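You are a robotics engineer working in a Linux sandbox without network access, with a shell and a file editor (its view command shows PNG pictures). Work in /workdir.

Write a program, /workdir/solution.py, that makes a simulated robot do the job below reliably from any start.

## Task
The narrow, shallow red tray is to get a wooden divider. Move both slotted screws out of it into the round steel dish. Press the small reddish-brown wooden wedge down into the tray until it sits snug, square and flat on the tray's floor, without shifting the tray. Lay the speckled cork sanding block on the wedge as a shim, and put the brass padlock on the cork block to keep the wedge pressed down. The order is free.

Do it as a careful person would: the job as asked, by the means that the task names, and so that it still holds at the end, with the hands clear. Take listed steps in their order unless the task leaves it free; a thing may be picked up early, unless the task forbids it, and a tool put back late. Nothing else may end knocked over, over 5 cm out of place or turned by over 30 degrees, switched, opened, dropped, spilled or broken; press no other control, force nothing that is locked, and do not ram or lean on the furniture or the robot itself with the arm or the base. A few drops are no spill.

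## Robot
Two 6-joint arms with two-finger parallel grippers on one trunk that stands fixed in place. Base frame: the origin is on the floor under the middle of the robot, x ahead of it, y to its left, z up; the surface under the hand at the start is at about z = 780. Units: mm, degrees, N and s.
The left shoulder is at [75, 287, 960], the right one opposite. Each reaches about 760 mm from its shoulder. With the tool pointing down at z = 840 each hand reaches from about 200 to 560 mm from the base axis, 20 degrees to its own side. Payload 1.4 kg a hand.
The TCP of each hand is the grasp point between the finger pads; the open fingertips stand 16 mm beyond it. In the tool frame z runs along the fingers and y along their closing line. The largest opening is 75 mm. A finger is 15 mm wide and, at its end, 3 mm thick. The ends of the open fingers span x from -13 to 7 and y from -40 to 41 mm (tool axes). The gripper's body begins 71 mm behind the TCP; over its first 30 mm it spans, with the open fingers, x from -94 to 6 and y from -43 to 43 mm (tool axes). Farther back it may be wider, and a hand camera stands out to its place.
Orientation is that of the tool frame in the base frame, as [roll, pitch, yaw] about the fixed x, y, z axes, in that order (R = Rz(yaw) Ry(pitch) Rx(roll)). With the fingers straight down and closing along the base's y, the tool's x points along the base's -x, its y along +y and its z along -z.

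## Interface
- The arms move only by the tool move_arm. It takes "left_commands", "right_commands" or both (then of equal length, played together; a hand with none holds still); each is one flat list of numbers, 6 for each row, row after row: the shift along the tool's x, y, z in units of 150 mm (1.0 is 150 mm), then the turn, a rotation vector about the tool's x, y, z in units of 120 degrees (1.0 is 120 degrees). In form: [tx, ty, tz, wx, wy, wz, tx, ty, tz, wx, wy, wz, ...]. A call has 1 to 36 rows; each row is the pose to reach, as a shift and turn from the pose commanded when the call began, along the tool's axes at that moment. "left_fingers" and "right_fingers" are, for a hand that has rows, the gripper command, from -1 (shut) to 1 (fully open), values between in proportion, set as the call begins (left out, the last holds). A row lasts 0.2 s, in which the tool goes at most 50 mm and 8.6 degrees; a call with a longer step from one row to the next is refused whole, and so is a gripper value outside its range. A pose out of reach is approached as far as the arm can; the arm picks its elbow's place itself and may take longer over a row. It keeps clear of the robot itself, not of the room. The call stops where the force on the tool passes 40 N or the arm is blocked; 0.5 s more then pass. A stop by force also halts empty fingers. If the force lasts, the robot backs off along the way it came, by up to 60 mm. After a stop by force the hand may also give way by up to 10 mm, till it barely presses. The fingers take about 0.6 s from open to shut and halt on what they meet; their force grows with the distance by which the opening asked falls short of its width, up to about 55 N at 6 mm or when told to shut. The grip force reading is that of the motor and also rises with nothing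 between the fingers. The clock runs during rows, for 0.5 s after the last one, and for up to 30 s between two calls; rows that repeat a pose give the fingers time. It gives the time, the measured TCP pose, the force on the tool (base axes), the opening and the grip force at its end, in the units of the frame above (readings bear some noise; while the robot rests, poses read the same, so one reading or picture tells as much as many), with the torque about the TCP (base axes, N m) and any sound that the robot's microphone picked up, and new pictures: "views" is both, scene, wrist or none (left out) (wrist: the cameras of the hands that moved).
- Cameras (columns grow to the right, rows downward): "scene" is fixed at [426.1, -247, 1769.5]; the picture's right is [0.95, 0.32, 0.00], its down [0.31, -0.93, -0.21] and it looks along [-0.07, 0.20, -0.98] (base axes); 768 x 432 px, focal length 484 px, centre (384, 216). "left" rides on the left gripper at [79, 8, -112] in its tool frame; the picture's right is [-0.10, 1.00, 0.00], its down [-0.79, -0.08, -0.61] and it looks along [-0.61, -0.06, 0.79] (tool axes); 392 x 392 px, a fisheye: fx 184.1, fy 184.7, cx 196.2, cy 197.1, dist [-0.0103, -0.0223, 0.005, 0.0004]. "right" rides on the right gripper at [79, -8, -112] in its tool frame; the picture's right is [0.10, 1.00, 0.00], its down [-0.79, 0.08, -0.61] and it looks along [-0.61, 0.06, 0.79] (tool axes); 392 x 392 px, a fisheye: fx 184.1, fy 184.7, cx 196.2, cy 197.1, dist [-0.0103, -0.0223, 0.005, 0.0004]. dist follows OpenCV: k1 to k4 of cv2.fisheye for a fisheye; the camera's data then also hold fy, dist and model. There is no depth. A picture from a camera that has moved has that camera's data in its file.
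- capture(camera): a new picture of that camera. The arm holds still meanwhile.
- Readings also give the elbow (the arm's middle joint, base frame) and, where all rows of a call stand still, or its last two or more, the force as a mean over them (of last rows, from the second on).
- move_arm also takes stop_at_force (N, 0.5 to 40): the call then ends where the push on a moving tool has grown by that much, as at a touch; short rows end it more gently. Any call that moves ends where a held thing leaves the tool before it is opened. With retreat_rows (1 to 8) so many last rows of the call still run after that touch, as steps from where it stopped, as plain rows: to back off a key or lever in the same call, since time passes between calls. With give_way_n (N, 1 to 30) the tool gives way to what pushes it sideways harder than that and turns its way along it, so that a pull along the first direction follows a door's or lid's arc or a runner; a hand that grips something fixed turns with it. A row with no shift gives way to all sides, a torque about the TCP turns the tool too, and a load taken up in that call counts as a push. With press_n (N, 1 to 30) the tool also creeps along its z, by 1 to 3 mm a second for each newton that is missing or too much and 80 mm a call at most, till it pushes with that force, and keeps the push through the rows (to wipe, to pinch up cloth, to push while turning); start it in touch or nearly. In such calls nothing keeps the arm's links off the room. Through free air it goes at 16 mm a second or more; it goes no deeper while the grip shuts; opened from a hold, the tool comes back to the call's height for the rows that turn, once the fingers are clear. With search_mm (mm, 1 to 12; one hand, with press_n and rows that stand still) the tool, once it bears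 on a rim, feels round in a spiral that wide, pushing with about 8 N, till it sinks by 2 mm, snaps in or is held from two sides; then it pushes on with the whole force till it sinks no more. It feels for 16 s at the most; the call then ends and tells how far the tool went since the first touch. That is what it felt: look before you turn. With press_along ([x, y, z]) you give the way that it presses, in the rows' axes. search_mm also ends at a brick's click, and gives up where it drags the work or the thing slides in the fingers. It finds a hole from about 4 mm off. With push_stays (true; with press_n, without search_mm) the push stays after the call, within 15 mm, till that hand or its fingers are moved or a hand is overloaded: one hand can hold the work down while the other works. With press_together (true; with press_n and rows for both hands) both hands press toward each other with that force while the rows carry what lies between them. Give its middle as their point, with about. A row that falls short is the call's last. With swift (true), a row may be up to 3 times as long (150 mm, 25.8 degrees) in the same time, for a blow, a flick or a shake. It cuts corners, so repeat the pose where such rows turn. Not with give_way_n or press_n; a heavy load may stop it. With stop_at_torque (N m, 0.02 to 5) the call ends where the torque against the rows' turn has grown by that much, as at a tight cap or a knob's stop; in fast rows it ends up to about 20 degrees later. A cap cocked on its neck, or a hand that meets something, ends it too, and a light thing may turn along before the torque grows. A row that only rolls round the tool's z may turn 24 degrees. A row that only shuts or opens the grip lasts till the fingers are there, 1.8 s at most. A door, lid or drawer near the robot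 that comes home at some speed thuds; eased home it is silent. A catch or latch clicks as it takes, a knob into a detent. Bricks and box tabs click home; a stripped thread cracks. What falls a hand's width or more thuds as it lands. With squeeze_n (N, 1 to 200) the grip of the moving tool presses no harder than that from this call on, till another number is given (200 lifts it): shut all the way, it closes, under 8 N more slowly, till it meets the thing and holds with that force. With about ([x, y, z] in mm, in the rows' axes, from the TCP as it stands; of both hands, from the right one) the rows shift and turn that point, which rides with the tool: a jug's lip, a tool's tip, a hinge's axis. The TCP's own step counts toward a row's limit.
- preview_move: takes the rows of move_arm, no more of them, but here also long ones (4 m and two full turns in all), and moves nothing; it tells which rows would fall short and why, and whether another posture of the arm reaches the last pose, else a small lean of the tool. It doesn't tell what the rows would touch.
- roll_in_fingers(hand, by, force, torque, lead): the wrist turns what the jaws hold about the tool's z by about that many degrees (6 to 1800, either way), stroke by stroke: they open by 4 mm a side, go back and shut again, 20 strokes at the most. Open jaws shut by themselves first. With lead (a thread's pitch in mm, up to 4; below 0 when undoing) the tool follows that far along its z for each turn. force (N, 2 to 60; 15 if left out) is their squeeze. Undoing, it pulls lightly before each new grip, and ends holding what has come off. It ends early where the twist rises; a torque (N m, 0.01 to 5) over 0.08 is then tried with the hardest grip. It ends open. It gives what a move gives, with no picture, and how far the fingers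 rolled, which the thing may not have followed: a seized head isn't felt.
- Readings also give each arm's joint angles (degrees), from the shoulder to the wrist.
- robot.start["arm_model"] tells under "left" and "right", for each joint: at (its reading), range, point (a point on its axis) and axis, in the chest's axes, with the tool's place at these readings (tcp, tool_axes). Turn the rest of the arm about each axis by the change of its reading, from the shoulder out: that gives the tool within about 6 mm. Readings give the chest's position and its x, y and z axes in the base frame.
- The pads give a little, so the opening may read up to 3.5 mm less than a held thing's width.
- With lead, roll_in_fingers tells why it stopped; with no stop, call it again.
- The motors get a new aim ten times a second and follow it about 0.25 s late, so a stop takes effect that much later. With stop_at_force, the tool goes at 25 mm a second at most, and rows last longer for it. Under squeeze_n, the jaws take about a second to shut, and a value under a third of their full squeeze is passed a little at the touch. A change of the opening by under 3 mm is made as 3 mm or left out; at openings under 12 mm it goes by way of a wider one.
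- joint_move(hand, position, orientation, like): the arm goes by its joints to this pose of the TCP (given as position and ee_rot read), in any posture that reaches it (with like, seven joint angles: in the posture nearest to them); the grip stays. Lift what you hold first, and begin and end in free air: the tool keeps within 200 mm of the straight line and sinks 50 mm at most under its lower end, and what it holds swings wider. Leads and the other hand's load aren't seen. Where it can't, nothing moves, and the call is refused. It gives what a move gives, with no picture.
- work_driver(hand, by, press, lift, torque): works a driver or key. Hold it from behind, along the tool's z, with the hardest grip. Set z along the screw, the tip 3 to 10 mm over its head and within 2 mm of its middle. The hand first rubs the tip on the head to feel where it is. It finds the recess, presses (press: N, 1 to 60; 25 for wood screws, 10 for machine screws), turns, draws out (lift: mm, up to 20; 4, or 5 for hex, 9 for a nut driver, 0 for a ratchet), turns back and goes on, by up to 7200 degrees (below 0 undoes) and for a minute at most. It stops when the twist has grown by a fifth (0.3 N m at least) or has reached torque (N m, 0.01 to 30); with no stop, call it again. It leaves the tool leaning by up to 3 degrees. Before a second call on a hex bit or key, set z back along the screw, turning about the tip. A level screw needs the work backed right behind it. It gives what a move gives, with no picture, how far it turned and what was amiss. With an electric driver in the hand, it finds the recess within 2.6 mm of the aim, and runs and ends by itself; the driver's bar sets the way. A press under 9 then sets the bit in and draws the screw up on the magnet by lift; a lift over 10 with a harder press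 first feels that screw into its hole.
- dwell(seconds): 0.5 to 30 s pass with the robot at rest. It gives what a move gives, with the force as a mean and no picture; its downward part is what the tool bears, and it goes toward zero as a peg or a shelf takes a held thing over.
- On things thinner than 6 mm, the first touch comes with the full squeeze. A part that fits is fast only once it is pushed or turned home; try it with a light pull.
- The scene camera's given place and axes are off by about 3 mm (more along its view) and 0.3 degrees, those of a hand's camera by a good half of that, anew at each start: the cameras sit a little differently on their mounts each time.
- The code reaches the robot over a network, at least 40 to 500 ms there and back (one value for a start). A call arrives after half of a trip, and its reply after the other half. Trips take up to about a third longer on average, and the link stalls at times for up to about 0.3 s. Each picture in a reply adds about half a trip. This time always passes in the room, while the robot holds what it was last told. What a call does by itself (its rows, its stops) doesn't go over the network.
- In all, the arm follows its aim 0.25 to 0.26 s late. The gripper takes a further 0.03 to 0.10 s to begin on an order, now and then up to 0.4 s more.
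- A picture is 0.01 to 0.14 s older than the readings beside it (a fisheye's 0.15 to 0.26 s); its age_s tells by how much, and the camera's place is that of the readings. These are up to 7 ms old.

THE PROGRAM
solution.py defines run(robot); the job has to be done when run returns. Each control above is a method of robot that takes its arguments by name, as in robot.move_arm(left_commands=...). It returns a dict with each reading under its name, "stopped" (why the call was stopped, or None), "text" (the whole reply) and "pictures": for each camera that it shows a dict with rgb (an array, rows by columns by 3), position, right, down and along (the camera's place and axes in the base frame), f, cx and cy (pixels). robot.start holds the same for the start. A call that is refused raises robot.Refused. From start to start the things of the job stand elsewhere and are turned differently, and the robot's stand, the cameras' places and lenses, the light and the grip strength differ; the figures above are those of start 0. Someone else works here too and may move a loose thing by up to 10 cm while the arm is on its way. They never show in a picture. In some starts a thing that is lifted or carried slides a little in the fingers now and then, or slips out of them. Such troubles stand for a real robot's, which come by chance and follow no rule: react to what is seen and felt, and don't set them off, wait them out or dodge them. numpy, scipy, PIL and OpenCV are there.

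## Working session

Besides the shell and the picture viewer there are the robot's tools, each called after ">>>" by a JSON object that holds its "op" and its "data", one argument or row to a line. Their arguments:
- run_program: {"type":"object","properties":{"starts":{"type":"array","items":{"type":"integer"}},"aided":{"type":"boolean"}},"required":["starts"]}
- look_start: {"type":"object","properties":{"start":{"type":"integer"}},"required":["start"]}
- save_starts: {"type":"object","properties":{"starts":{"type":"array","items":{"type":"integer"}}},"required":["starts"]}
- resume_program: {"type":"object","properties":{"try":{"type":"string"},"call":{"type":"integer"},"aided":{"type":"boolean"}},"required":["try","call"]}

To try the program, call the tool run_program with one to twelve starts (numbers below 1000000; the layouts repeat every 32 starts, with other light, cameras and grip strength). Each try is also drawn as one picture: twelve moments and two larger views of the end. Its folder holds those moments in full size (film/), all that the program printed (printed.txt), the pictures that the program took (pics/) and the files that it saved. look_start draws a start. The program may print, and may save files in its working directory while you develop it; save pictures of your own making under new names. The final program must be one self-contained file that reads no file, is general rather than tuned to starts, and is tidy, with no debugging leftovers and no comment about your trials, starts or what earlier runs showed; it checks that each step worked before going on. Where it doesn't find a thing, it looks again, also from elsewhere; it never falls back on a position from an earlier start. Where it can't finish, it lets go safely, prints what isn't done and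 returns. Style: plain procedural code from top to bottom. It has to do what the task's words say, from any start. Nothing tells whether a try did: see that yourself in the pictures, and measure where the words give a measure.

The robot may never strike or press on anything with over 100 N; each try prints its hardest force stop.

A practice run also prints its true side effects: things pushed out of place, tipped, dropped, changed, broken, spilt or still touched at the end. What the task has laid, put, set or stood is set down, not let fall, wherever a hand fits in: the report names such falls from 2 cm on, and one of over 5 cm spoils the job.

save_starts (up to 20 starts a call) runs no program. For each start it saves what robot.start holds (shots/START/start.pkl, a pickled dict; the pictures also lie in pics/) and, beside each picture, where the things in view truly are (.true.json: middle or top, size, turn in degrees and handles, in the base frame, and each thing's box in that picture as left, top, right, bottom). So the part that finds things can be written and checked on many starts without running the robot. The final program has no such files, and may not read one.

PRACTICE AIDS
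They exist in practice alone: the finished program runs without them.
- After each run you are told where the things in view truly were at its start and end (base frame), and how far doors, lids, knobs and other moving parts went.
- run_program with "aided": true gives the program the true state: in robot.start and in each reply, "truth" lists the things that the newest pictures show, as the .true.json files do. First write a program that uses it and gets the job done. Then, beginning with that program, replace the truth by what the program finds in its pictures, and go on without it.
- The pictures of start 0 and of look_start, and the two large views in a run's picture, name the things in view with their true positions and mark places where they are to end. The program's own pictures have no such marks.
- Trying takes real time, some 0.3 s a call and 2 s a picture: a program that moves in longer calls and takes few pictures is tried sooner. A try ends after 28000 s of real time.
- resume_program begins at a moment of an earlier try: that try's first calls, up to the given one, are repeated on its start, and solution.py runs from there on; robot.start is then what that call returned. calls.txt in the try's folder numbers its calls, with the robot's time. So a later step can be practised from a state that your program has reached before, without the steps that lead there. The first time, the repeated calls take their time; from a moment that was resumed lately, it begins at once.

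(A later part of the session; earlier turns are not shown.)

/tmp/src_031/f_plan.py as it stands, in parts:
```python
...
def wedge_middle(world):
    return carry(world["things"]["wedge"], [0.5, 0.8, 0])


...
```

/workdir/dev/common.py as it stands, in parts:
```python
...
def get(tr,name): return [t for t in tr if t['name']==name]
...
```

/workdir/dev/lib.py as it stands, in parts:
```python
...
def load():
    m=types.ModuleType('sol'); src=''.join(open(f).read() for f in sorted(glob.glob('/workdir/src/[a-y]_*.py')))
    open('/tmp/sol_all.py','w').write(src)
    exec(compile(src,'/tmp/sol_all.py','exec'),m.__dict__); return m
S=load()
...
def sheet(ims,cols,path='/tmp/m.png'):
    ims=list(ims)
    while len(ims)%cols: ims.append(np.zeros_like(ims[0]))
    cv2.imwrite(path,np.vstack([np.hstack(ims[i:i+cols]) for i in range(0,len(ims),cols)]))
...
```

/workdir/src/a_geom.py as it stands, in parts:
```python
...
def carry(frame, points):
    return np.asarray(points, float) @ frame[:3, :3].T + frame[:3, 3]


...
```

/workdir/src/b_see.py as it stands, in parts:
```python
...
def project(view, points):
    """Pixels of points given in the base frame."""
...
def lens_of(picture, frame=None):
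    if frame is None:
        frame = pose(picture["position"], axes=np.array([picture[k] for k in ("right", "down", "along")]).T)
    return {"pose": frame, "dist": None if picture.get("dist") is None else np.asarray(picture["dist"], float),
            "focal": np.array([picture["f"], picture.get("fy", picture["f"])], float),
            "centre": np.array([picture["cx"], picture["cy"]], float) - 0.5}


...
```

>>> {"op": "run_program", "data": {
  "starts": [84,85,86,87,88,89,90,91,92,93,94,95]
}}

```text
start 84: the program ran to its end; ended at 259 s after 79 calls; force stops 0; side effects: none; picture: runs/033_start84/film.png
truly, at the start (base frame, mm): steel dish middle [493.0, 273.0, 790.0], turned -2.0 degrees; wood offcut middle [397.0, -104.0, 789.0], turned -88.0 degrees; screw tray top [447.0, 19.0, 784.0], turned -102.0 degrees; sanding block middle [449.0, -234.0, 795.0], turned -52.0 degrees; padlock middle [339.0, 0.0, 787.0], turned -74.0 degrees; red screw tray middle [447.0, 19.0, 786.0], turned -102.0 degrees; stay nut middle [482.0, 255.0, 788.0], turned 48.0 degrees; stay nut middle [483.0, 291.0, 788.0], turned 23.0 degrees; stay nut middle [514.0, 272.0, 788.0], turned -2.0 degrees; middle bench drawer middle [440.0, 110.0, 650.0], slid to 0.0 (shut 0.0, open 328.0); near latch rod of the blue locker door middle [662.0, 312.0, 793.0], slid to 0.0 (shut 0.0, open 16.0)
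truly, at the end (base frame, mm): steel dish middle [493.0, 273.0, 790.0], turned -2.0 degrees; wood offcut middle [446.0, 16.0, 793.0], turned -12.0 degrees; screw tray top [447.0, 19.0, 784.0], turned -102.0 degrees; sanding block middle [446.0, 17.0, 817.0], turned 78.0 degrees; padlock middle [454.0, 16.0, 839.0], turned -102.0 degrees; stay nut middle [483.0, 291.0, 788.0], turned 23.0 degrees; stay nut middle [482.0, 255.0, 788.0], turned 48.0 degrees; stay nut middle [514.0, 272.0, 788.0], turned -2.0 degrees; right bench drawer middle [440.0, -384.0, 650.0], slid to 0.0 (shut 0.0, open 328.0); punch middle [660.0, -435.0, 791.0], turned -3.0 degrees; left bench drawer middle [441.0, 603.0, 650.0], slid to 0.0 (shut 0.0, open 328.0); hardwood block middle [640.0, -335.0, 805.0], turned -177.0 degrees
truly, parts that move: middle bench drawer slides from 0 (shut) to 328 (open) mm: 0 at the start, 0 to 0 on the way, 0 at the end; near latch rod of the blue locker door slides from 0 (shut) to 16 (open) mm: 0 at the start, 0 to 0 on the way, 0 at the end; left bench drawer slides from 0 (shut) to 328 (open) mm: 0 at the start, 0 to 0 on the way, 0 at the end; right bench drawer slides from 0 (shut) to 328 (open) mm: 0 at the start, 0 to 0 on the way, 0 at the end; latch spindle of the blue locker door turns from 0 (shut) to 60 (open) degrees: 0 at the start, 0 to 0 on the way, 0 at the end
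The job is done.

start 85: the program ran to its end; ended at 250 s after 89 calls; force stops 0; side effects: none; picture: runs/033_start85/film.png
truly, at the start (base frame, mm): slotted screw middle [595.0, -34.0, 791.0], turned 157.0 degrees; steel dish middle [541.0, 126.0, 790.0], turned 173.0 degrees; slotted screw middle [554.0, -16.0, 791.0], turned 157.0 degrees; wood offcut middle [418.0, -83.0, 789.0], turned -178.0 degrees; screw tray top [577.0, -26.0, 784.0], turned 157.0 degrees; sanding block middle [435.0, -175.0, 795.0], turned -159.0 degrees; padlock middle [424.0, 0.0, 787.0], turned 36.0 degrees; stay nut middle [520.0, 128.0, 788.0], turned 173.0 degrees; stay nut middle [549.0, 106.0, 788.0], turned -162.0 degrees; stay nut middle [554.0, 143.0, 788.0], turned -137.0 degrees; red screw tray middle [577.0, -26.0, 786.0], turned 157.0 degrees; middle bench drawer middle [490.0, 110.0, 650.0], slid to 0.0 (shut 0.0, open 328.0)
truly, at the end (base frame, mm): slotted screw middle [546.0, 132.0, 787.0], turned -146.0 degrees; steel dish middle [541.0, 126.0, 790.0], turned 173.0 degrees; slotted screw middle [538.0, 122.0, 787.0], turned -118.0 degrees; wood offcut middle [579.0, -27.0, 793.0], turned -113.0 degrees; screw tray top [578.0, -26.0, 784.0], turned 157.0 degrees; sanding block middle [585.0, -26.0, 817.0], turned -158.0 degrees; padlock middle [573.0, -25.0, 839.0], turned 71.0 degrees; right bench drawer middle [490.0, -384.0, 650.0], slid to 0.0 (shut 0.0, open 328.0); left bench drawer middle [491.0, 603.0, 650.0], slid to 0.0 (shut 0.0, open 328.0)
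truly, parts that move: middle bench drawer slides from 0 (shut) to 328 (open) mm: 0 at the start, 0 to 0 on the way, 0 at the end; left bench drawer slides from 0 (shut) to 328 (open) mm: 0 at the start, 0 to 0 on the way, 0 at the end; right bench drawer slides from 0 (shut) to 328 (open) mm: 0 at the start, 0 to 0 on the way, 0 at the end; near latch rod of the blue locker door slides from 0 (shut) to 16 (open) mm: 0 at the start, 0 to 0 on the way, 0 at the end; latch spindle of the blue locker door turns from 0 (shut) to 60 (open) degrees: 0 at the start, 0 to 0 on the way, 0 at the end
The job is done.

start 86: the program ran to its end; ended at 250 s after 80 calls; force stops 0; side effects: none; picture: runs/033_start86/film.png
truly, at the start (base frame, mm): steel dish middle [518.0, 76.0, 790.0], turned -17.0 degrees; wood offcut middle [400.0, -68.0, 789.0], turned -82.0 degrees; screw tray top [549.0, -118.0, 784.0], turned -116.0 degrees; sanding block middle [442.0, -339.0, 795.0], turned -34.0 degrees; padlock middle [407.0, 120.0, 787.0], turned 7.0 degrees; stay nut middle [503.0, 61.0, 788.0], turned 33.0 degrees; stay nut middle [513.0, 96.0, 788.0], turned 8.0 degrees; stay nut middle [538.0, 70.0, 788.0], turned -17.0 degrees; red screw tray middle [549.0, -118.0, 786.0], turned -116.0 degrees; middle bench drawer middle [490.0, 10.0, 650.0], slid to 0.0 (shut 0.0, open 328.0)
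truly, at the end (base frame, mm): steel dish middle [518.0, 76.0, 790.0], turned -17.0 degrees; wood offcut middle [550.0, -118.0, 793.0], turned -27.0 degrees; screw tray top [550.0, -118.0, 784.0], turned -116.0 degrees; sanding block middle [552.0, -116.0, 817.0], turned 19.0 degrees; padlock middle [555.0, -115.0, 839.0], turned -71.0 degrees; right bench drawer middle [490.0, -484.0, 650.0], slid to 0.0 (shut 0.0, open 328.0); left bench drawer middle [491.0, 503.0, 650.0], slid to 0.0 (shut 0.0, open 328.0)
truly, parts that move: middle bench drawer slides from 0 (shut) to 328 (open) mm: 0 at the start, 0 to 0 on the way, 0 at the end; left bench drawer slides from 0 (shut) to 328 (open) mm: 0 at the start, 0 to 0 on the way, 0 at the end; right bench drawer slides from 0 (shut) to 328 (open) mm: 0 at the start, 0 to 0 on the way, 0 at the end; near latch rod of the blue locker door slides from 0 (shut) to 16 (open) mm: 0 at the start, 0 to 0 on the way, 0 at the end; latch spindle of the blue locker door turns from 0 (shut) to 60 (open) degrees: 0 at the start, 0 to 0 on the way, 0 at the end
The job is done.

start 87: the program ran to its end; ended at 213 s after 81 calls; force stops 0; side effects: none; picture: runs/033_start87/film.png
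truly, at the start (base frame, mm): slotted screw middle [541.0, -150.0, 791.0], turned 43.0 degrees; steel dish middle [491.0, 142.0, 790.0], turned 58.0 degrees; slotted screw middle [574.0, -119.0, 791.0], turned 43.0 degrees; wood offcut middle [426.0, -152.0, 789.0], turned 3.0 degrees; screw tray top [556.0, -136.0, 784.0], turned 43.0 degrees; sanding block middle [453.0, -277.0, 795.0], turned -167.0 degrees; padlock middle [560.0, -3.0, 787.0], turned 101.0 degrees; stay nut middle [470.0, 142.0, 788.0], turned 83.0 degrees; stay nut middle [501.0, 123.0, 788.0], turned 108.0 degrees; stay nut middle [502.0, 160.0, 788.0], turned 58.0 degrees; red screw tray middle [556.0, -136.0, 786.0], turned 43.0 degrees; middle bench drawer middle [490.0, 10.0, 650.0], slid to 0.0 (shut 0.0, open 328.0)
truly, at the end (base frame, mm): steel dish middle [491.0, 142.0, 790.0], turned 58.0 degrees; slotted screw middle [486.0, 144.0, 791.0], turned 73.0 degrees; wood offcut middle [558.0, -136.0, 793.0], turned -48.0 degrees; screw tray top [557.0, -136.0, 784.0], turned 43.0 degrees; sanding block middle [559.0, -135.0, 817.0], turned -138.0 degrees; padlock middle [553.0, -140.0, 839.0], turned 130.0 degrees; right bench drawer middle [490.0, -484.0, 650.0], slid to 0.0 (shut 0.0, open 328.0); left bench drawer middle [491.0, 503.0, 650.0], slid to 0.0 (shut 0.0, open 328.0); stay nut middle [470.0, 142.0, 788.0], turned 83.0 degrees; stay nut middle [502.0, 160.0, 788.0], turned 58.0 degrees; stay nut middle [501.0, 123.0, 788.0], turned 108.0 degrees
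truly, parts that move: middle bench drawer slides from 0 (shut) to 328 (open) mm: 0 at the start, 0 to 0 on the way, 0 at the end; left bench drawer slides from 0 (shut) to 328 (open) mm: 0 at the start, 0 to 0 on the way, 0 at the end; right bench drawer slides from 0 (shut) to 328 (open) mm: 0 at the start, 0 to 0 on the way, 0 at the end; near latch rod of the blue locker door slides from 0 (shut) to 16 (open) mm: 0 at the start, 0 to 0 on the way, 0 at the end; latch spindle of the blue locker door turns from 0 (shut) to 60 (open) degrees: 0 at the start, 0 to 0 on the way, 0 at the end
The job is done.

start 88: the program ran to its end; ended at 295 s after 92 calls; force stops 0; side effects: none; picture: runs/033_start88/film.png
truly, at the start (base frame, mm): slotted screw middle [550.0, -13.0, 791.0], turned -24.0 degrees; steel dish middle [506.0, 220.0, 790.0], turned -115.0 degrees; slotted screw middle [591.0, -31.0, 791.0], turned -24.0 degrees; wood offcut middle [389.0, -169.0, 789.0], turned -120.0 degrees; screw tray top [568.0, -21.0, 784.0], turned -24.0 degrees; sanding block middle [534.0, -156.0, 795.0], turned 82.0 degrees; padlock middle [382.0, -26.0, 787.0], turned 35.0 degrees; stay nut middle [497.0, 201.0, 788.0], turned -115.0 degrees; stay nut middle [494.0, 237.0, 788.0], turned -65.0 degrees; stay nut middle [527.0, 222.0, 788.0], turned -90.0 degrees; red screw tray middle [568.0, -21.0, 786.0], turned -24.0 degrees; middle bench drawer middle [490.0, 110.0, 650.0], slid to 0.0 (shut 0.0, open 328.0)
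truly, at the end (base frame, mm): slotted screw middle [514.0, 208.0, 787.0], turned 33.0 degrees; steel dish middle [506.0, 220.0, 790.0], turned -115.0 degrees; wood offcut middle [568.0, -20.0, 793.0], turned -114.0 degrees; screw tray top [568.0, -21.0, 784.0], turned -24.0 degrees; sanding block middle [575.0, -20.0, 817.0], turned 21.0 degrees; padlock middle [564.0, -21.0, 839.0], turned 70.0 degrees; stay nut middle [494.0, 237.0, 788.0], turned -65.0 degrees; stay nut middle [497.0, 201.0, 788.0], turned -115.0 degrees; stay nut middle [527.0, 222.0, 788.0], turned -90.0 degrees; right bench drawer middle [490.0, -384.0, 650.0], slid to 0.0 (shut 0.0, open 328.0); left bench drawer middle [491.0, 603.0, 650.0], slid to 0.0 (shut 0.0, open 328.0)
truly, parts that move: middle bench drawer slides from 0 (shut) to 328 (open) mm: 0 at the start, 0 to 0 on the way, 0 at the end; left bench drawer slides from 0 (shut) to 328 (open) mm: 0 at the start, 0 to 0 on the way, 0 at the end; right bench drawer slides from 0 (shut) to 328 (open) mm: 0 at the start, 0 to 0 on the way, 0 at the end; near latch rod of the blue locker door slides from 0 (shut) to 16 (open) mm: 0 at the start, 0 to 0 on the way, 0 at the end; latch spindle of the blue locker door turns from 0 (shut) to 60 (open) degrees: 0 at the start, 0 to 0 on the way, 0 at the end
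The job is done.

start 89: the program ran to its end; ended at 342 s after 101 calls; force stops 0; side effects: none; picture: runs/033_start89/film.png
truly, at the start (base frame, mm): steel dish middle [487.0, 221.0, 790.0], turned 124.0 degrees; wood offcut middle [503.0, -125.0, 789.0], turned 3.0 degrees; screw tray top [566.0, 33.0, 784.0], turned -92.0 degrees; sanding block middle [484.0, -310.0, 795.0], turned -127.0 degrees; padlock middle [468.0, -13.0, 787.0], turned -82.0 degrees; stay nut middle [478.0, 202.0, 788.0], turned 149.0 degrees; stay nut middle [475.0, 238.0, 788.0], turned 124.0 degrees; stay nut middle [508.0, 222.0, 788.0], turned 174.0 degrees; red screw tray middle [566.0, 33.0, 786.0], turned -92.0 degrees; middle bench drawer middle [490.0, 60.0, 650.0], slid to 0.0 (shut 0.0, open 328.0)
truly, at the end (base frame, mm): steel dish middle [487.0, 221.0, 790.0], turned 124.0 degrees; wood offcut middle [569.0, 34.0, 793.0], turned -1.0 degrees; screw tray top [567.0, 33.0, 784.0], turned -92.0 degrees; sanding block middle [572.0, 36.0, 817.0], turned -153.0 degrees; padlock middle [571.0, 30.0, 839.0], turned -123.0 degrees; stay nut middle [475.0, 238.0, 788.0], turned 124.0 degrees; stay nut middle [478.0, 202.0, 788.0], turned 149.0 degrees; stay nut middle [508.0, 222.0, 788.0], turned 174.0 degrees; right bench drawer middle [490.0, -434.0, 650.0], slid to 0.0 (shut 0.0, open 328.0); left bench drawer middle [491.0, 553.0, 650.0], slid to 0.0 (shut 0.0, open 328.0)
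truly, parts that move: middle bench drawer slides from 0 (shut) to 328 (open) mm: 0 at the start, 0 to 0 on the way, 0 at the end; left bench drawer slides from 0 (shut) to 328 (open) mm: 0 at the start, 0 to 0 on the way, 0 at the end; right bench drawer slides from 0 (shut) to 328 (open) mm: 0 at the start, 0 to 0 on the way, 0 at the end; near latch rod of the blue locker door slides from 0 (shut) to 16 (open) mm: 0 at the start, 0 to 0 on the way, 0 at the end; latch spindle of the blue locker door turns from 0 (shut) to 60 (open) degrees: 0 at the start, 0 to 0 on the way, 0 at the end
The job is done.

start 90: the program ran to its end; ended at 288 s after 87 calls; force stops 0; side effects: none; picture: runs/033_start90/film.png
truly, at the start (base frame, mm): steel dish middle [530.0, 113.0, 790.0], turned -9.0 degrees; wood offcut middle [365.0, -59.0, 789.0], turned -152.0 degrees; screw tray top [578.0, -100.0, 784.0], turned 127.0 degrees; sanding block middle [542.0, -292.0, 795.0], turned -95.0 degrees; padlock middle [449.0, 236.0, 787.0], turned -163.0 degrees; stay nut middle [517.0, 96.0, 788.0], turned 41.0 degrees; red screw tray middle [578.0, -100.0, 786.0], turned 127.0 degrees; stay nut middle [522.0, 132.0, 788.0], turned 16.0 degrees; stay nut middle [551.0, 110.0, 788.0], turned -9.0 degrees; hardwood block middle [690.0, -335.0, 805.0], turned -177.0 degrees; right bench drawer middle [490.0, -384.0, 650.0], slid to 0.0 (shut 0.0, open 328.0); middle bench drawer middle [490.0, 110.0, 650.0], slid to 0.0 (shut 0.0, open 328.0); punch middle [710.0, -435.0, 791.0], turned -3.0 degrees
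truly, at the end (base frame, mm): steel dish middle [530.0, 113.0, 790.0], turned -9.0 degrees; wood offcut middle [576.0, -101.0, 793.0], turned -145.0 degrees; screw tray top [578.0, -100.0, 784.0], turned 127.0 degrees; sanding block middle [576.0, -103.0, 817.0], turned -143.0 degrees; padlock middle [583.0, -110.0, 839.0], turned -129.0 degrees; right bench drawer middle [490.0, -384.0, 650.0], slid to 0.0 (shut 0.0, open 328.0); left bench drawer middle [491.0, 603.0, 650.0], slid to 0.0 (shut 0.0, open 328.0); stay nut middle [522.0, 132.0, 788.0], turned 16.0 degrees
truly, parts that move: right bench drawer slides from 0 (shut) to 328 (open) mm: 0 at the start, 0 to 0 on the way, 0 at the end; middle bench drawer slides from 0 (shut) to 328 (open) mm: 0 at the start, 0 to 0 on the way, 0 at the end; left bench drawer slides from 0 (shut) to 328 (open) mm: 0 at the start, 0 to 0 on the way, 0 at the end; near latch rod of the blue locker door slides from 0 (shut) to 16 (open) mm: 0 at the start, 0 to 0 on the way, 0 at the end; latch spindle of the blue locker door turns from 0 (shut) to 60 (open) degrees: 0 at the start, 0 to 0 on the way, 0 at the end
The job is done.

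start 91: the program ran to its end; ended at 236 s after 78 calls; force stops 0; side effects: none; picture: runs/033_start91/film.png
truly, at the start (base frame, mm): steel dish middle [513.0, 33.0, 790.0], turned 65.0 degrees; wood offcut middle [377.0, -252.0, 789.0], turned -96.0 degrees; screw tray top [507.0, -141.0, 784.0], turned -170.0 degrees; sanding block middle [466.0, -360.0, 795.0], turned -81.0 degrees; padlock middle [383.0, 104.0, 787.0], turned 112.0 degrees; stay nut middle [492.0, 31.0, 788.0], turned 90.0 degrees; stay nut middle [522.0, 52.0, 788.0], turned 65.0 degrees; stay nut middle [525.0, 16.0, 788.0], turned 115.0 degrees; red screw tray middle [507.0, -141.0, 786.0], turned -170.0 degrees; middle bench drawer middle [440.0, 10.0, 650.0], slid to 0.0 (shut 0.0, open 328.0); right bench drawer middle [440.0, -483.0, 650.0], slid to 0.0 (shut 0.0, open 328.0); hardwood block middle [640.0, -435.0, 805.0], turned -177.0 degrees
truly, at the end (base frame, mm): steel dish middle [513.0, 33.0, 790.0], turned 65.0 degrees; wood offcut middle [507.0, -142.0, 793.0], turned -80.0 degrees; screw tray top [506.0, -141.0, 784.0], turned -170.0 degrees; sanding block middle [508.0, -143.0, 817.0], turned 10.0 degrees; padlock middle [502.0, -143.0, 839.0], turned 100.0 degrees; right bench drawer middle [440.0, -483.0, 650.0], slid to 0.0 (shut 0.0, open 328.0); left bench drawer middle [440.0, 503.0, 650.0], slid to 0.0 (shut 0.0, open 328.0); hardwood block middle [640.0, -435.0, 805.0], turned -177.0 degrees; punch middle [660.0, -534.0, 791.0], turned -3.0 degrees; red screw tray middle [506.0, -141.0, 786.0], turned -170.0 degrees
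truly, parts that move: middle bench drawer slides from 0 (shut) to 328 (open) mm: 0 at the start, 0 to 0 on the way, 0 at the end; right bench drawer slides from 0 (shut) to 328 (open) mm: 0 at the start, 0 to 0 on the way, 0 at the end; left bench drawer slides from 0 (shut) to 328 (open) mm: 0 at the start, 0 to 0 on the way, 0 at the end; near latch rod of the blue locker door slides from 0 (shut) to 16 (open) mm: 0 at the start, 0 to 0 on the way, 0 at the end; latch spindle of the blue locker door turns from 0 (shut) to 60 (open) degrees: 0 at the start, 0 to 0 on the way, 0 at the end
The job is done.

start 92: the program ran to its end; ended at 253 s after 81 calls; force stops 0; side effects: none; picture: runs/033_start92/film.png
truly, at the start (base frame, mm): steel dish middle [470.0, 141.0, 790.0], turned -129.0 degrees; wood offcut middle [385.0, -245.0, 789.0], turned 176.0 degrees; screw tray top [495.0, -16.0, 784.0], turned -6.0 degrees; sanding block middle [425.0, -162.0, 795.0], turned -169.0 degrees; padlock middle [355.0, 48.0, 787.0], turned -170.0 degrees; red screw tray middle [495.0, -16.0, 786.0], turned -6.0 degrees; stay nut middle [462.0, 160.0, 788.0], turned -79.0 degrees; left bench drawer middle [441.0, 553.0, 650.0], slid to 0.0 (shut 0.0, open 328.0); hardwood block middle [640.0, -385.0, 805.0], turned -177.0 degrees; stay nut middle [457.0, 124.0, 788.0], turned -129.0 degrees; right bench drawer middle [440.0, -434.0, 650.0], slid to 0.0 (shut 0.0, open 328.0); stay nut middle [491.0, 138.0, 788.0], turned -104.0 degrees; punch middle [660.0, -485.0, 791.0], turned -3.0 degrees
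truly, at the end (base frame, mm): steel dish middle [470.0, 141.0, 790.0], turned -129.0 degrees; wood offcut middle [495.0, -15.0, 793.0], turned 86.0 degrees; screw tray top [495.0, -16.0, 784.0], turned -6.0 degrees; sanding block middle [493.0, -14.0, 817.0], turned 174.0 degrees; padlock middle [486.0, -19.0, 839.0], turned 128.0 degrees; right bench drawer middle [440.0, -434.0, 650.0], slid to 0.0 (shut 0.0, open 328.0); left bench drawer middle [441.0, 553.0, 650.0], slid to 0.0 (shut 0.0, open 328.0); stay nut middle [462.0, 160.0, 788.0], turned -79.0 degrees; punch middle [660.0, -485.0, 791.0], turned -3.0 degrees; stay nut middle [457.0, 124.0, 788.0], turned -129.0 degrees; hardwood block middle [640.0, -385.0, 805.0], turned -177.0 degrees; stay nut middle [491.0, 138.0, 788.0], turned -104.0 degrees
truly, parts that move: left bench drawer slides from 0 (shut) to 328 (open) mm: 0 at the start, 0 to 0 on the way, 0 at the end; right bench drawer slides from 0 (shut) to 328 (open) mm: 0 at the start, 0 to 0 on the way, 0 at the end; middle bench drawer slides from 0 (shut) to 328 (open) mm: 0 at the start, 0 to 0 on the way, 0 at the end; near latch rod of the blue locker door slides from 0 (shut) to 16 (open) mm: 0 at the start, 0 to 0 on the way, 0 at the end; latch spindle of the blue locker door turns from 0 (shut) to 60 (open) degrees: 0 at the start, 0 to 0 on the way, 0 at the end
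The job is done.

start 93: the program ran to its end; ended at 215 s after 75 calls; force stops 0; side effects: none; picture: runs/033_start93/film.png
truly, at the start (base frame, mm): slotted screw middle [547.0, -99.0, 791.0], turned -155.0 degrees; steel dish middle [522.0, 60.0, 790.0], turned -6.0 degrees; wood offcut middle [485.0, -224.0, 789.0], turned -71.0 degrees; screw tray top [529.0, -107.0, 784.0], turned -155.0 degrees; sanding block middle [419.0, -353.0, 795.0], turned -91.0 degrees; padlock middle [394.0, 22.0, 787.0], turned 92.0 degrees; stay nut middle [510.0, 43.0, 788.0], turned 44.0 degrees; stay nut middle [513.0, 79.0, 788.0], turned 19.0 degrees; stay nut middle [543.0, 58.0, 788.0], turned -6.0 degrees; red screw tray middle [529.0, -107.0, 786.0], turned -155.0 degrees; middle bench drawer middle [440.0, 10.0, 650.0], slid to 0.0 (shut 0.0, open 328.0); hardwood block middle [640.0, -435.0, 805.0], turned -177.0 degrees; right bench drawer middle [440.0, -484.0, 650.0], slid to 0.0 (shut 0.0, open 328.0); punch middle [660.0, -535.0, 791.0], turned -3.0 degrees
truly, at the end (base frame, mm): slotted screw middle [516.0, 59.0, 791.0], turned -127.0 degrees; steel dish middle [522.0, 60.0, 790.0], turned -6.0 degrees; slotted screw middle [525.0, 43.0, 787.0], turned -165.0 degrees; wood offcut middle [529.0, -108.0, 793.0], turned -66.0 degrees; screw tray top [530.0, -107.0, 784.0], turned -155.0 degrees; sanding block middle [531.0, -107.0, 817.0], turned 24.0 degrees; padlock middle [525.0, -108.0, 839.0], turned 115.0 degrees; right bench drawer middle [440.0, -484.0, 650.0], slid to 0.0 (shut 0.0, open 328.0); left bench drawer middle [441.0, 503.0, 650.0], slid to 0.0 (shut 0.0, open 328.0); hardwood block middle [640.0,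 -435.0, 805.0], turned -177.0 degrees; punch middle [660.0, -535.0, 791.0], turned -3.0 degrees
truly, parts that move: middle bench drawer slides from 0 (shut) to 328 (open) mm: 0 at the start, 0 to 0 on the way, 0 at the end; right bench drawer slides from 0 (shut) to 328 (open) mm: 0 at the start, 0 to 0 on the way, 0 at the end; left bench drawer slides from 0 (shut) to 328 (open) mm: 0 at the start, 0 to 0 on the way, 0 at the end; near latch rod of the blue locker door slides from 0 (shut) to 16 (open) mm: 0 at the start, 0 to 0 on the way, 0 at the end
The job is done.

start 94: the program ran to its end; ended at 239 s after 75 calls; force stops 0; side effects: none; picture: runs/033_start94/film.png
truly, at the start (base frame, mm): slotted screw middle [504.0, -86.0, 791.0], turned 9.0 degrees; steel dish middle [533.0, 77.0, 790.0], turned 96.0 degrees; slotted screw middle [549.0, -79.0, 791.0], turned 9.0 degrees; wood offcut middle [384.0, -62.0, 789.0], turned -149.0 degrees; screw tray top [524.0, -83.0, 784.0], turned 9.0 degrees; sanding block middle [453.0, -244.0, 795.0], turned -23.0 degrees; padlock middle [331.0, 34.0, 787.0], turned 163.0 degrees; red screw tray middle [524.0, -83.0, 786.0], turned 9.0 degrees; stay nut middle [516.0, 64.0, 788.0], turned 121.0 degrees; stay nut middle [531.0, 98.0, 788.0], turned 96.0 degrees; stay nut middle [552.0, 69.0, 788.0], turned 146.0 degrees; hardwood block middle [640.0, -385.0, 805.0], turned -177.0 degrees; right bench drawer middle [440.0, -434.0, 650.0], slid to 0.0 (shut 0.0, open 328.0); middle bench drawer middle [440.0, 60.0, 650.0], slid to 0.0 (shut 0.0, open 328.0); punch middle [660.0, -485.0, 791.0], turned -3.0 degrees
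truly, at the end (base frame, mm): slotted screw middle [541.0, 64.0, 788.0], turned 4.0 degrees; steel dish middle [533.0, 77.0, 790.0], turned 96.0 degrees; slotted screw middle [528.0, 77.0, 791.0], turned 24.0 degrees; wood offcut middle [523.0, -85.0, 793.0], turned 99.0 degrees; screw tray top [524.0, -83.0, 784.0], turned 9.0 degrees; sanding block middle [523.0, -86.0, 817.0], turned 9.0 degrees; padlock middle [516.0, -86.0, 839.0], turned 99.0 degrees; right bench drawer middle [440.0, -434.0, 650.0], slid to 0.0 (shut 0.0, open 328.0); left bench drawer middle [441.0, 553.0, 650.0], slid to 0.0 (shut 0.0, open 328.0); punch middle [660.0, -485.0, 791.0], turned -3.0 degrees; hardwood block middle [640.0, -385.0, 805.0], turned -177.0 degrees
truly, parts that move: right bench drawer slides from 0 (shut) to 328 (open) mm: 0 at the start, 0 to 0 on the way, 0 at the end; middle bench drawer slides from 0 (shut) to 328 (open) mm: 0 at the start, 0 to 0 on the way, 0 at the end; left bench drawer slides from 0 (shut) to 328 (open) mm: 0 at the start, 0 to 0 on the way, 0 at the end; near latch rod of the blue locker door slides from 0 (shut) to 16 (open) mm: 0 at the start, 0 to 0 on the way, 0 at the end; latch spindle of the blue locker door turns from 0 (shut) to 60 (open) degrees: 0 at the start, 0 to 0 on the way, 0 at the end
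The job is done.

start 95: the program ran to its end; ended at 233 s after 83 calls; force stops 0; side effects: none; picture: runs/033_start95/film.png
truly, at the start (base frame, mm): slotted screw middle [574.0, -71.0, 791.0], turned 125.0 degrees; steel dish middle [521.0, 119.0, 790.0], turned 18.0 degrees; slotted screw middle [547.0, -34.0, 791.0], turned 125.0 degrees; wood offcut middle [410.0, -90.0, 789.0], turned -179.0 degrees; screw tray top [562.0, -54.0, 784.0], turned 125.0 degrees; sanding block middle [578.0, -201.0, 795.0], turned -169.0 degrees; padlock middle [434.0, -9.0, 787.0], turned -86.0 degrees; stay nut middle [505.0, 133.0, 788.0], turned 43.0 degrees; stay nut middle [517.0, 98.0, 788.0], turned 68.0 degrees; stay nut middle [541.0, 125.0, 788.0], turned 18.0 degrees; red screw tray middle [562.0, -54.0, 786.0], turned 125.0 degrees; middle bench drawer middle [490.0, 10.0, 650.0], slid to 0.0 (shut 0.0, open 328.0)
truly, at the end (base frame, mm): slotted screw middle [523.0, 113.0, 791.0], turned 142.0 degrees; steel dish middle [521.0, 119.0, 790.0], turned 18.0 degrees; wood offcut middle [560.0, -56.0, 793.0], turned -145.0 degrees; screw tray top [562.0, -54.0, 784.0], turned 125.0 degrees; sanding block middle [561.0, -57.0, 817.0], turned -144.0 degrees; padlock middle [566.0, -53.0, 839.0], turned -55.0 degrees; right bench drawer middle [490.0, -484.0, 650.0], slid to 0.0 (shut 0.0, open 328.0); left bench drawer middle [491.0, 503.0, 650.0], slid to 0.0 (shut 0.0, open 328.0); stay nut middle [505.0, 133.0, 788.0], turned 43.0 degrees
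truly, parts that move: middle bench drawer slides from 0 (shut) to 328 (open) mm: 0 at the start, 0 to 0 on the way, 0 at the end; left bench drawer slides from 0 (shut) to 328 (open) mm: 0 at the start, 0 to 0 on the way, 0 at the end; right bench drawer slides from 0 (shut) to 328 (open) mm: 0 at the start, 0 to 0 on the way, 0 at the end; near latch rod of the blue locker door slides from 0 (shut) to 16 (open) mm: 0 at the start, 0 to 0 on the way, 0 at the end; latch spindle of the blue locker door turns from 0 (shut) to 60 (open) degrees: 0 at the start, 0 to 0 on the way, 0 at the end
The job is done.
```

View /workdir/runs/033_start89/film.png

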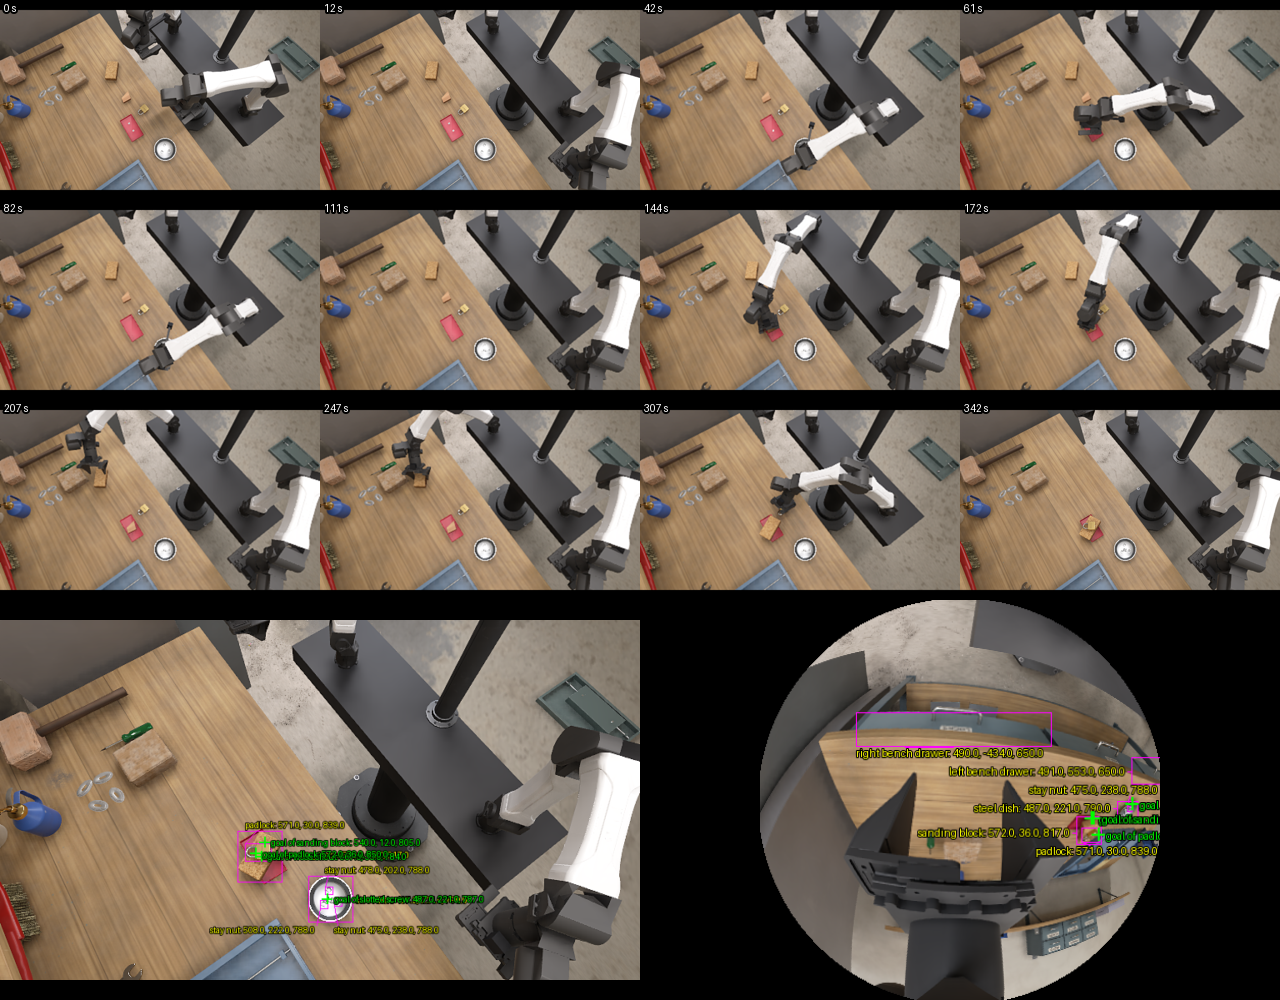

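```bash
cd /workdir/runs/033_start89; ls pics | tail -4; cat pics/$(ls pics | grep json | tail -1) | cut -c1-600; python -c "
import cv2; print(cv2.imread('film/'+sorted(__import__('os').listdir('film'))[-1]).shape)"; tail -3 calls.txt
```

```text
133_left.json
133_left.png
134_left.json
134_left.png
{"position": [166.1, 452.9, 1084.4], "right": [0.1192, 0.9925, 0.027], "down": [0.6885, -0.1023, 0.718], "along": [0.7153, -0.067, -0.6955], "f": 184.1, "cx": 196.2, "cy": 197.1, "fy": 184.7, "dist": [-0.0103, -0.0223, 0.005, 0.0004], "model": "fisheye", "age_s": 0.204}
(400, 640, 3)
99 331.2 s move_arm
100 334.4 s move_arm
101 342.0 s move_arm
```

```bash
cd /workdir; python - <<'E'
import cv2, numpy as np, json
ims=[]
for s,box in ((89,(200,810,500,945)),(84,None),(86,None),(93,None)):
    im=cv2.imread(f'runs/033_start{s}/film.png')[600:1000,:640]
    g=(im[...,1]>200)&(im[...,0]<80)&(im[...,2]<80); ys,xs=np.nonzero(g)
    x0=max(0,min(xs.min()-40,340)); y0=max(0,min(ys.min()-30,270))
    ims.append(cv2.resize(im[y0:y0+130,x0:x0+300],None,fx=2.2,fy=2.2,interpolation=cv2.INTER_CUBIC))
cv2.imwrite('/tmp/m.png',np.vstack([np.hstack(ims[:2]),np.hstack(ims[2:])]))
E
ls start0/pics; grep -il goal shots/0/* shots/0/pics/* start0/pics/*.json 2>/dev/null
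```

```text
000_left.json
000_left.png
000_right.json
000_right.png
000_scene.json
000_scene.png
```

View /tmp/m.png

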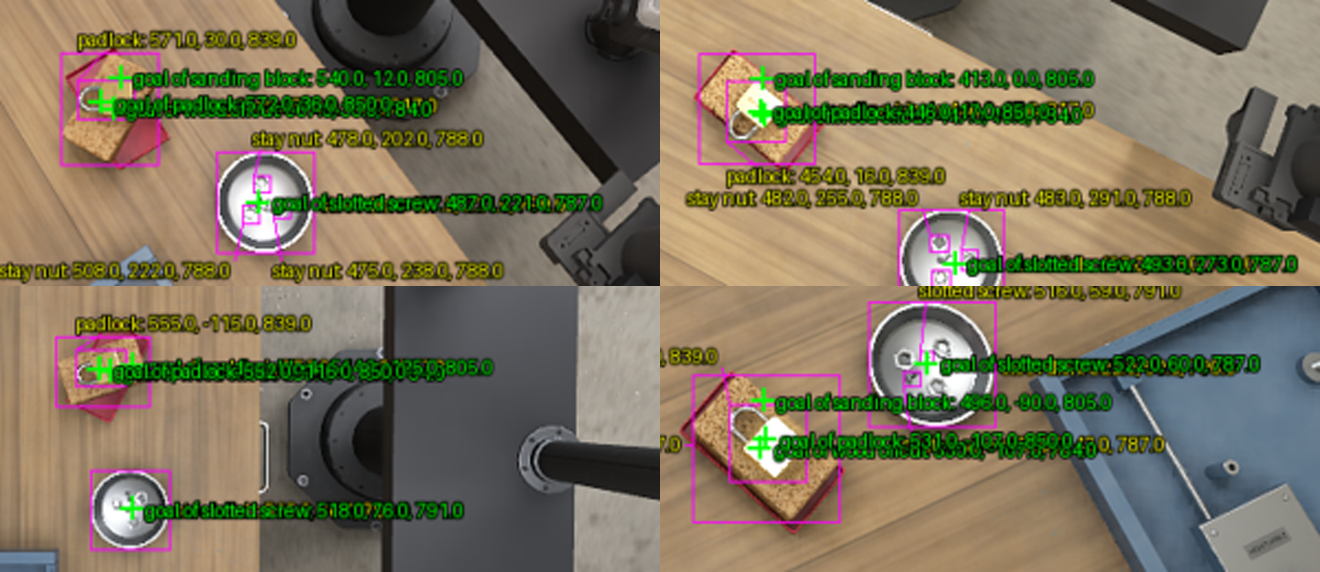

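```bash
cd /workdir/dev; cat > t_dish.py <<'E'
from lib import *
import os
# last close wrist view of the dish in each start of an unaided run
ims=[]
for d in sorted(glob.glob(f'../runs/{sys.argv[1]}_*'),key=lambda d:int(d.split('start')[1])):
    s=int(d.split('start')[1]); f=glob.glob(f'../shots/{s%32}/**/*scene*.true.json',recursive=True)[0]
    tr=json.load(open(f)); tr=tr if isinstance(tr,list) else tr.get('things',tr)
    P=np.array([t for t in tr if t['name']=='steel dish'][0]['centre'],float)
    cands=[]
    for j in sorted(glob.glob(d+'/pics/*.json')):
        c=json.load(open(j))
        if not c.get('dist'): continue
        v=S.lens_of(c); px=S.project(v,P); w=v['pose'][:3,3]-P; dist=np.linalg.norm(w)
        if np.linalg.norm(px-196)<150 and px[1]<200 and w[2]/dist>0.55 and dist<float(sys.argv[2]): cands.append((j,px,dist))
    j,px,dist=cands[-1]; im=cv2.imread(j[:-4]+'png'); r=int(184*62/dist)
    im=cv2.copyMakeBorder(im,200,200,200,200,0); x,y=(px+200).astype(int)
    im=cv2.resize(im[y-r:y+r,x-r:x+r],(300,300),interpolation=cv2.INTER_CUBIC)
    cv2.putText(im,f'{s} pic {os.path.basename(j)[:3]}',(2,16),0,.55,(0,255,255),1); ims.append(im)
sheet(ims,4)
E
python t_dish.py 033 185
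```

```text
(no output)
```

View /tmp/m.png

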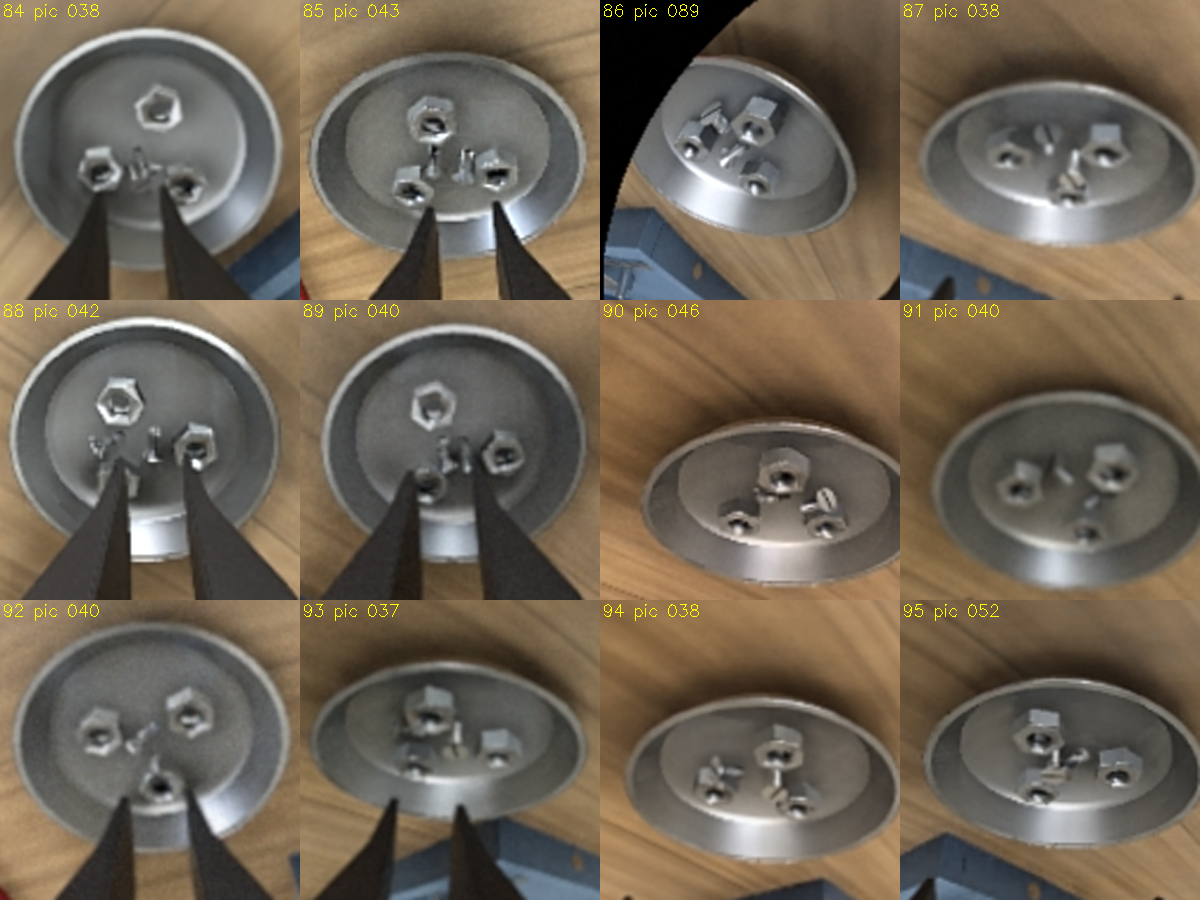

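```bash
cd /workdir; cp -r src /tmp/src_033; python - <<'E'
def sub(f,a,b):
    s=open('src/'+f).read(); assert s.count(a)==1,(f,a,s.count(a)); open('src/'+f,'w').write(s.replace(a,b))
sub('f_plan.py','''    return carry(world["things"]["wedge"], [0.5, 0.8, 0])''','''    """The spot of the wedge that is well clear of all its sides."""
    return carry(world["things"]["wedge"], [-3, 0.5, 0])''')
E
dev/build.sh dev/x_trace.py
```

```text
1866 solution.py
```

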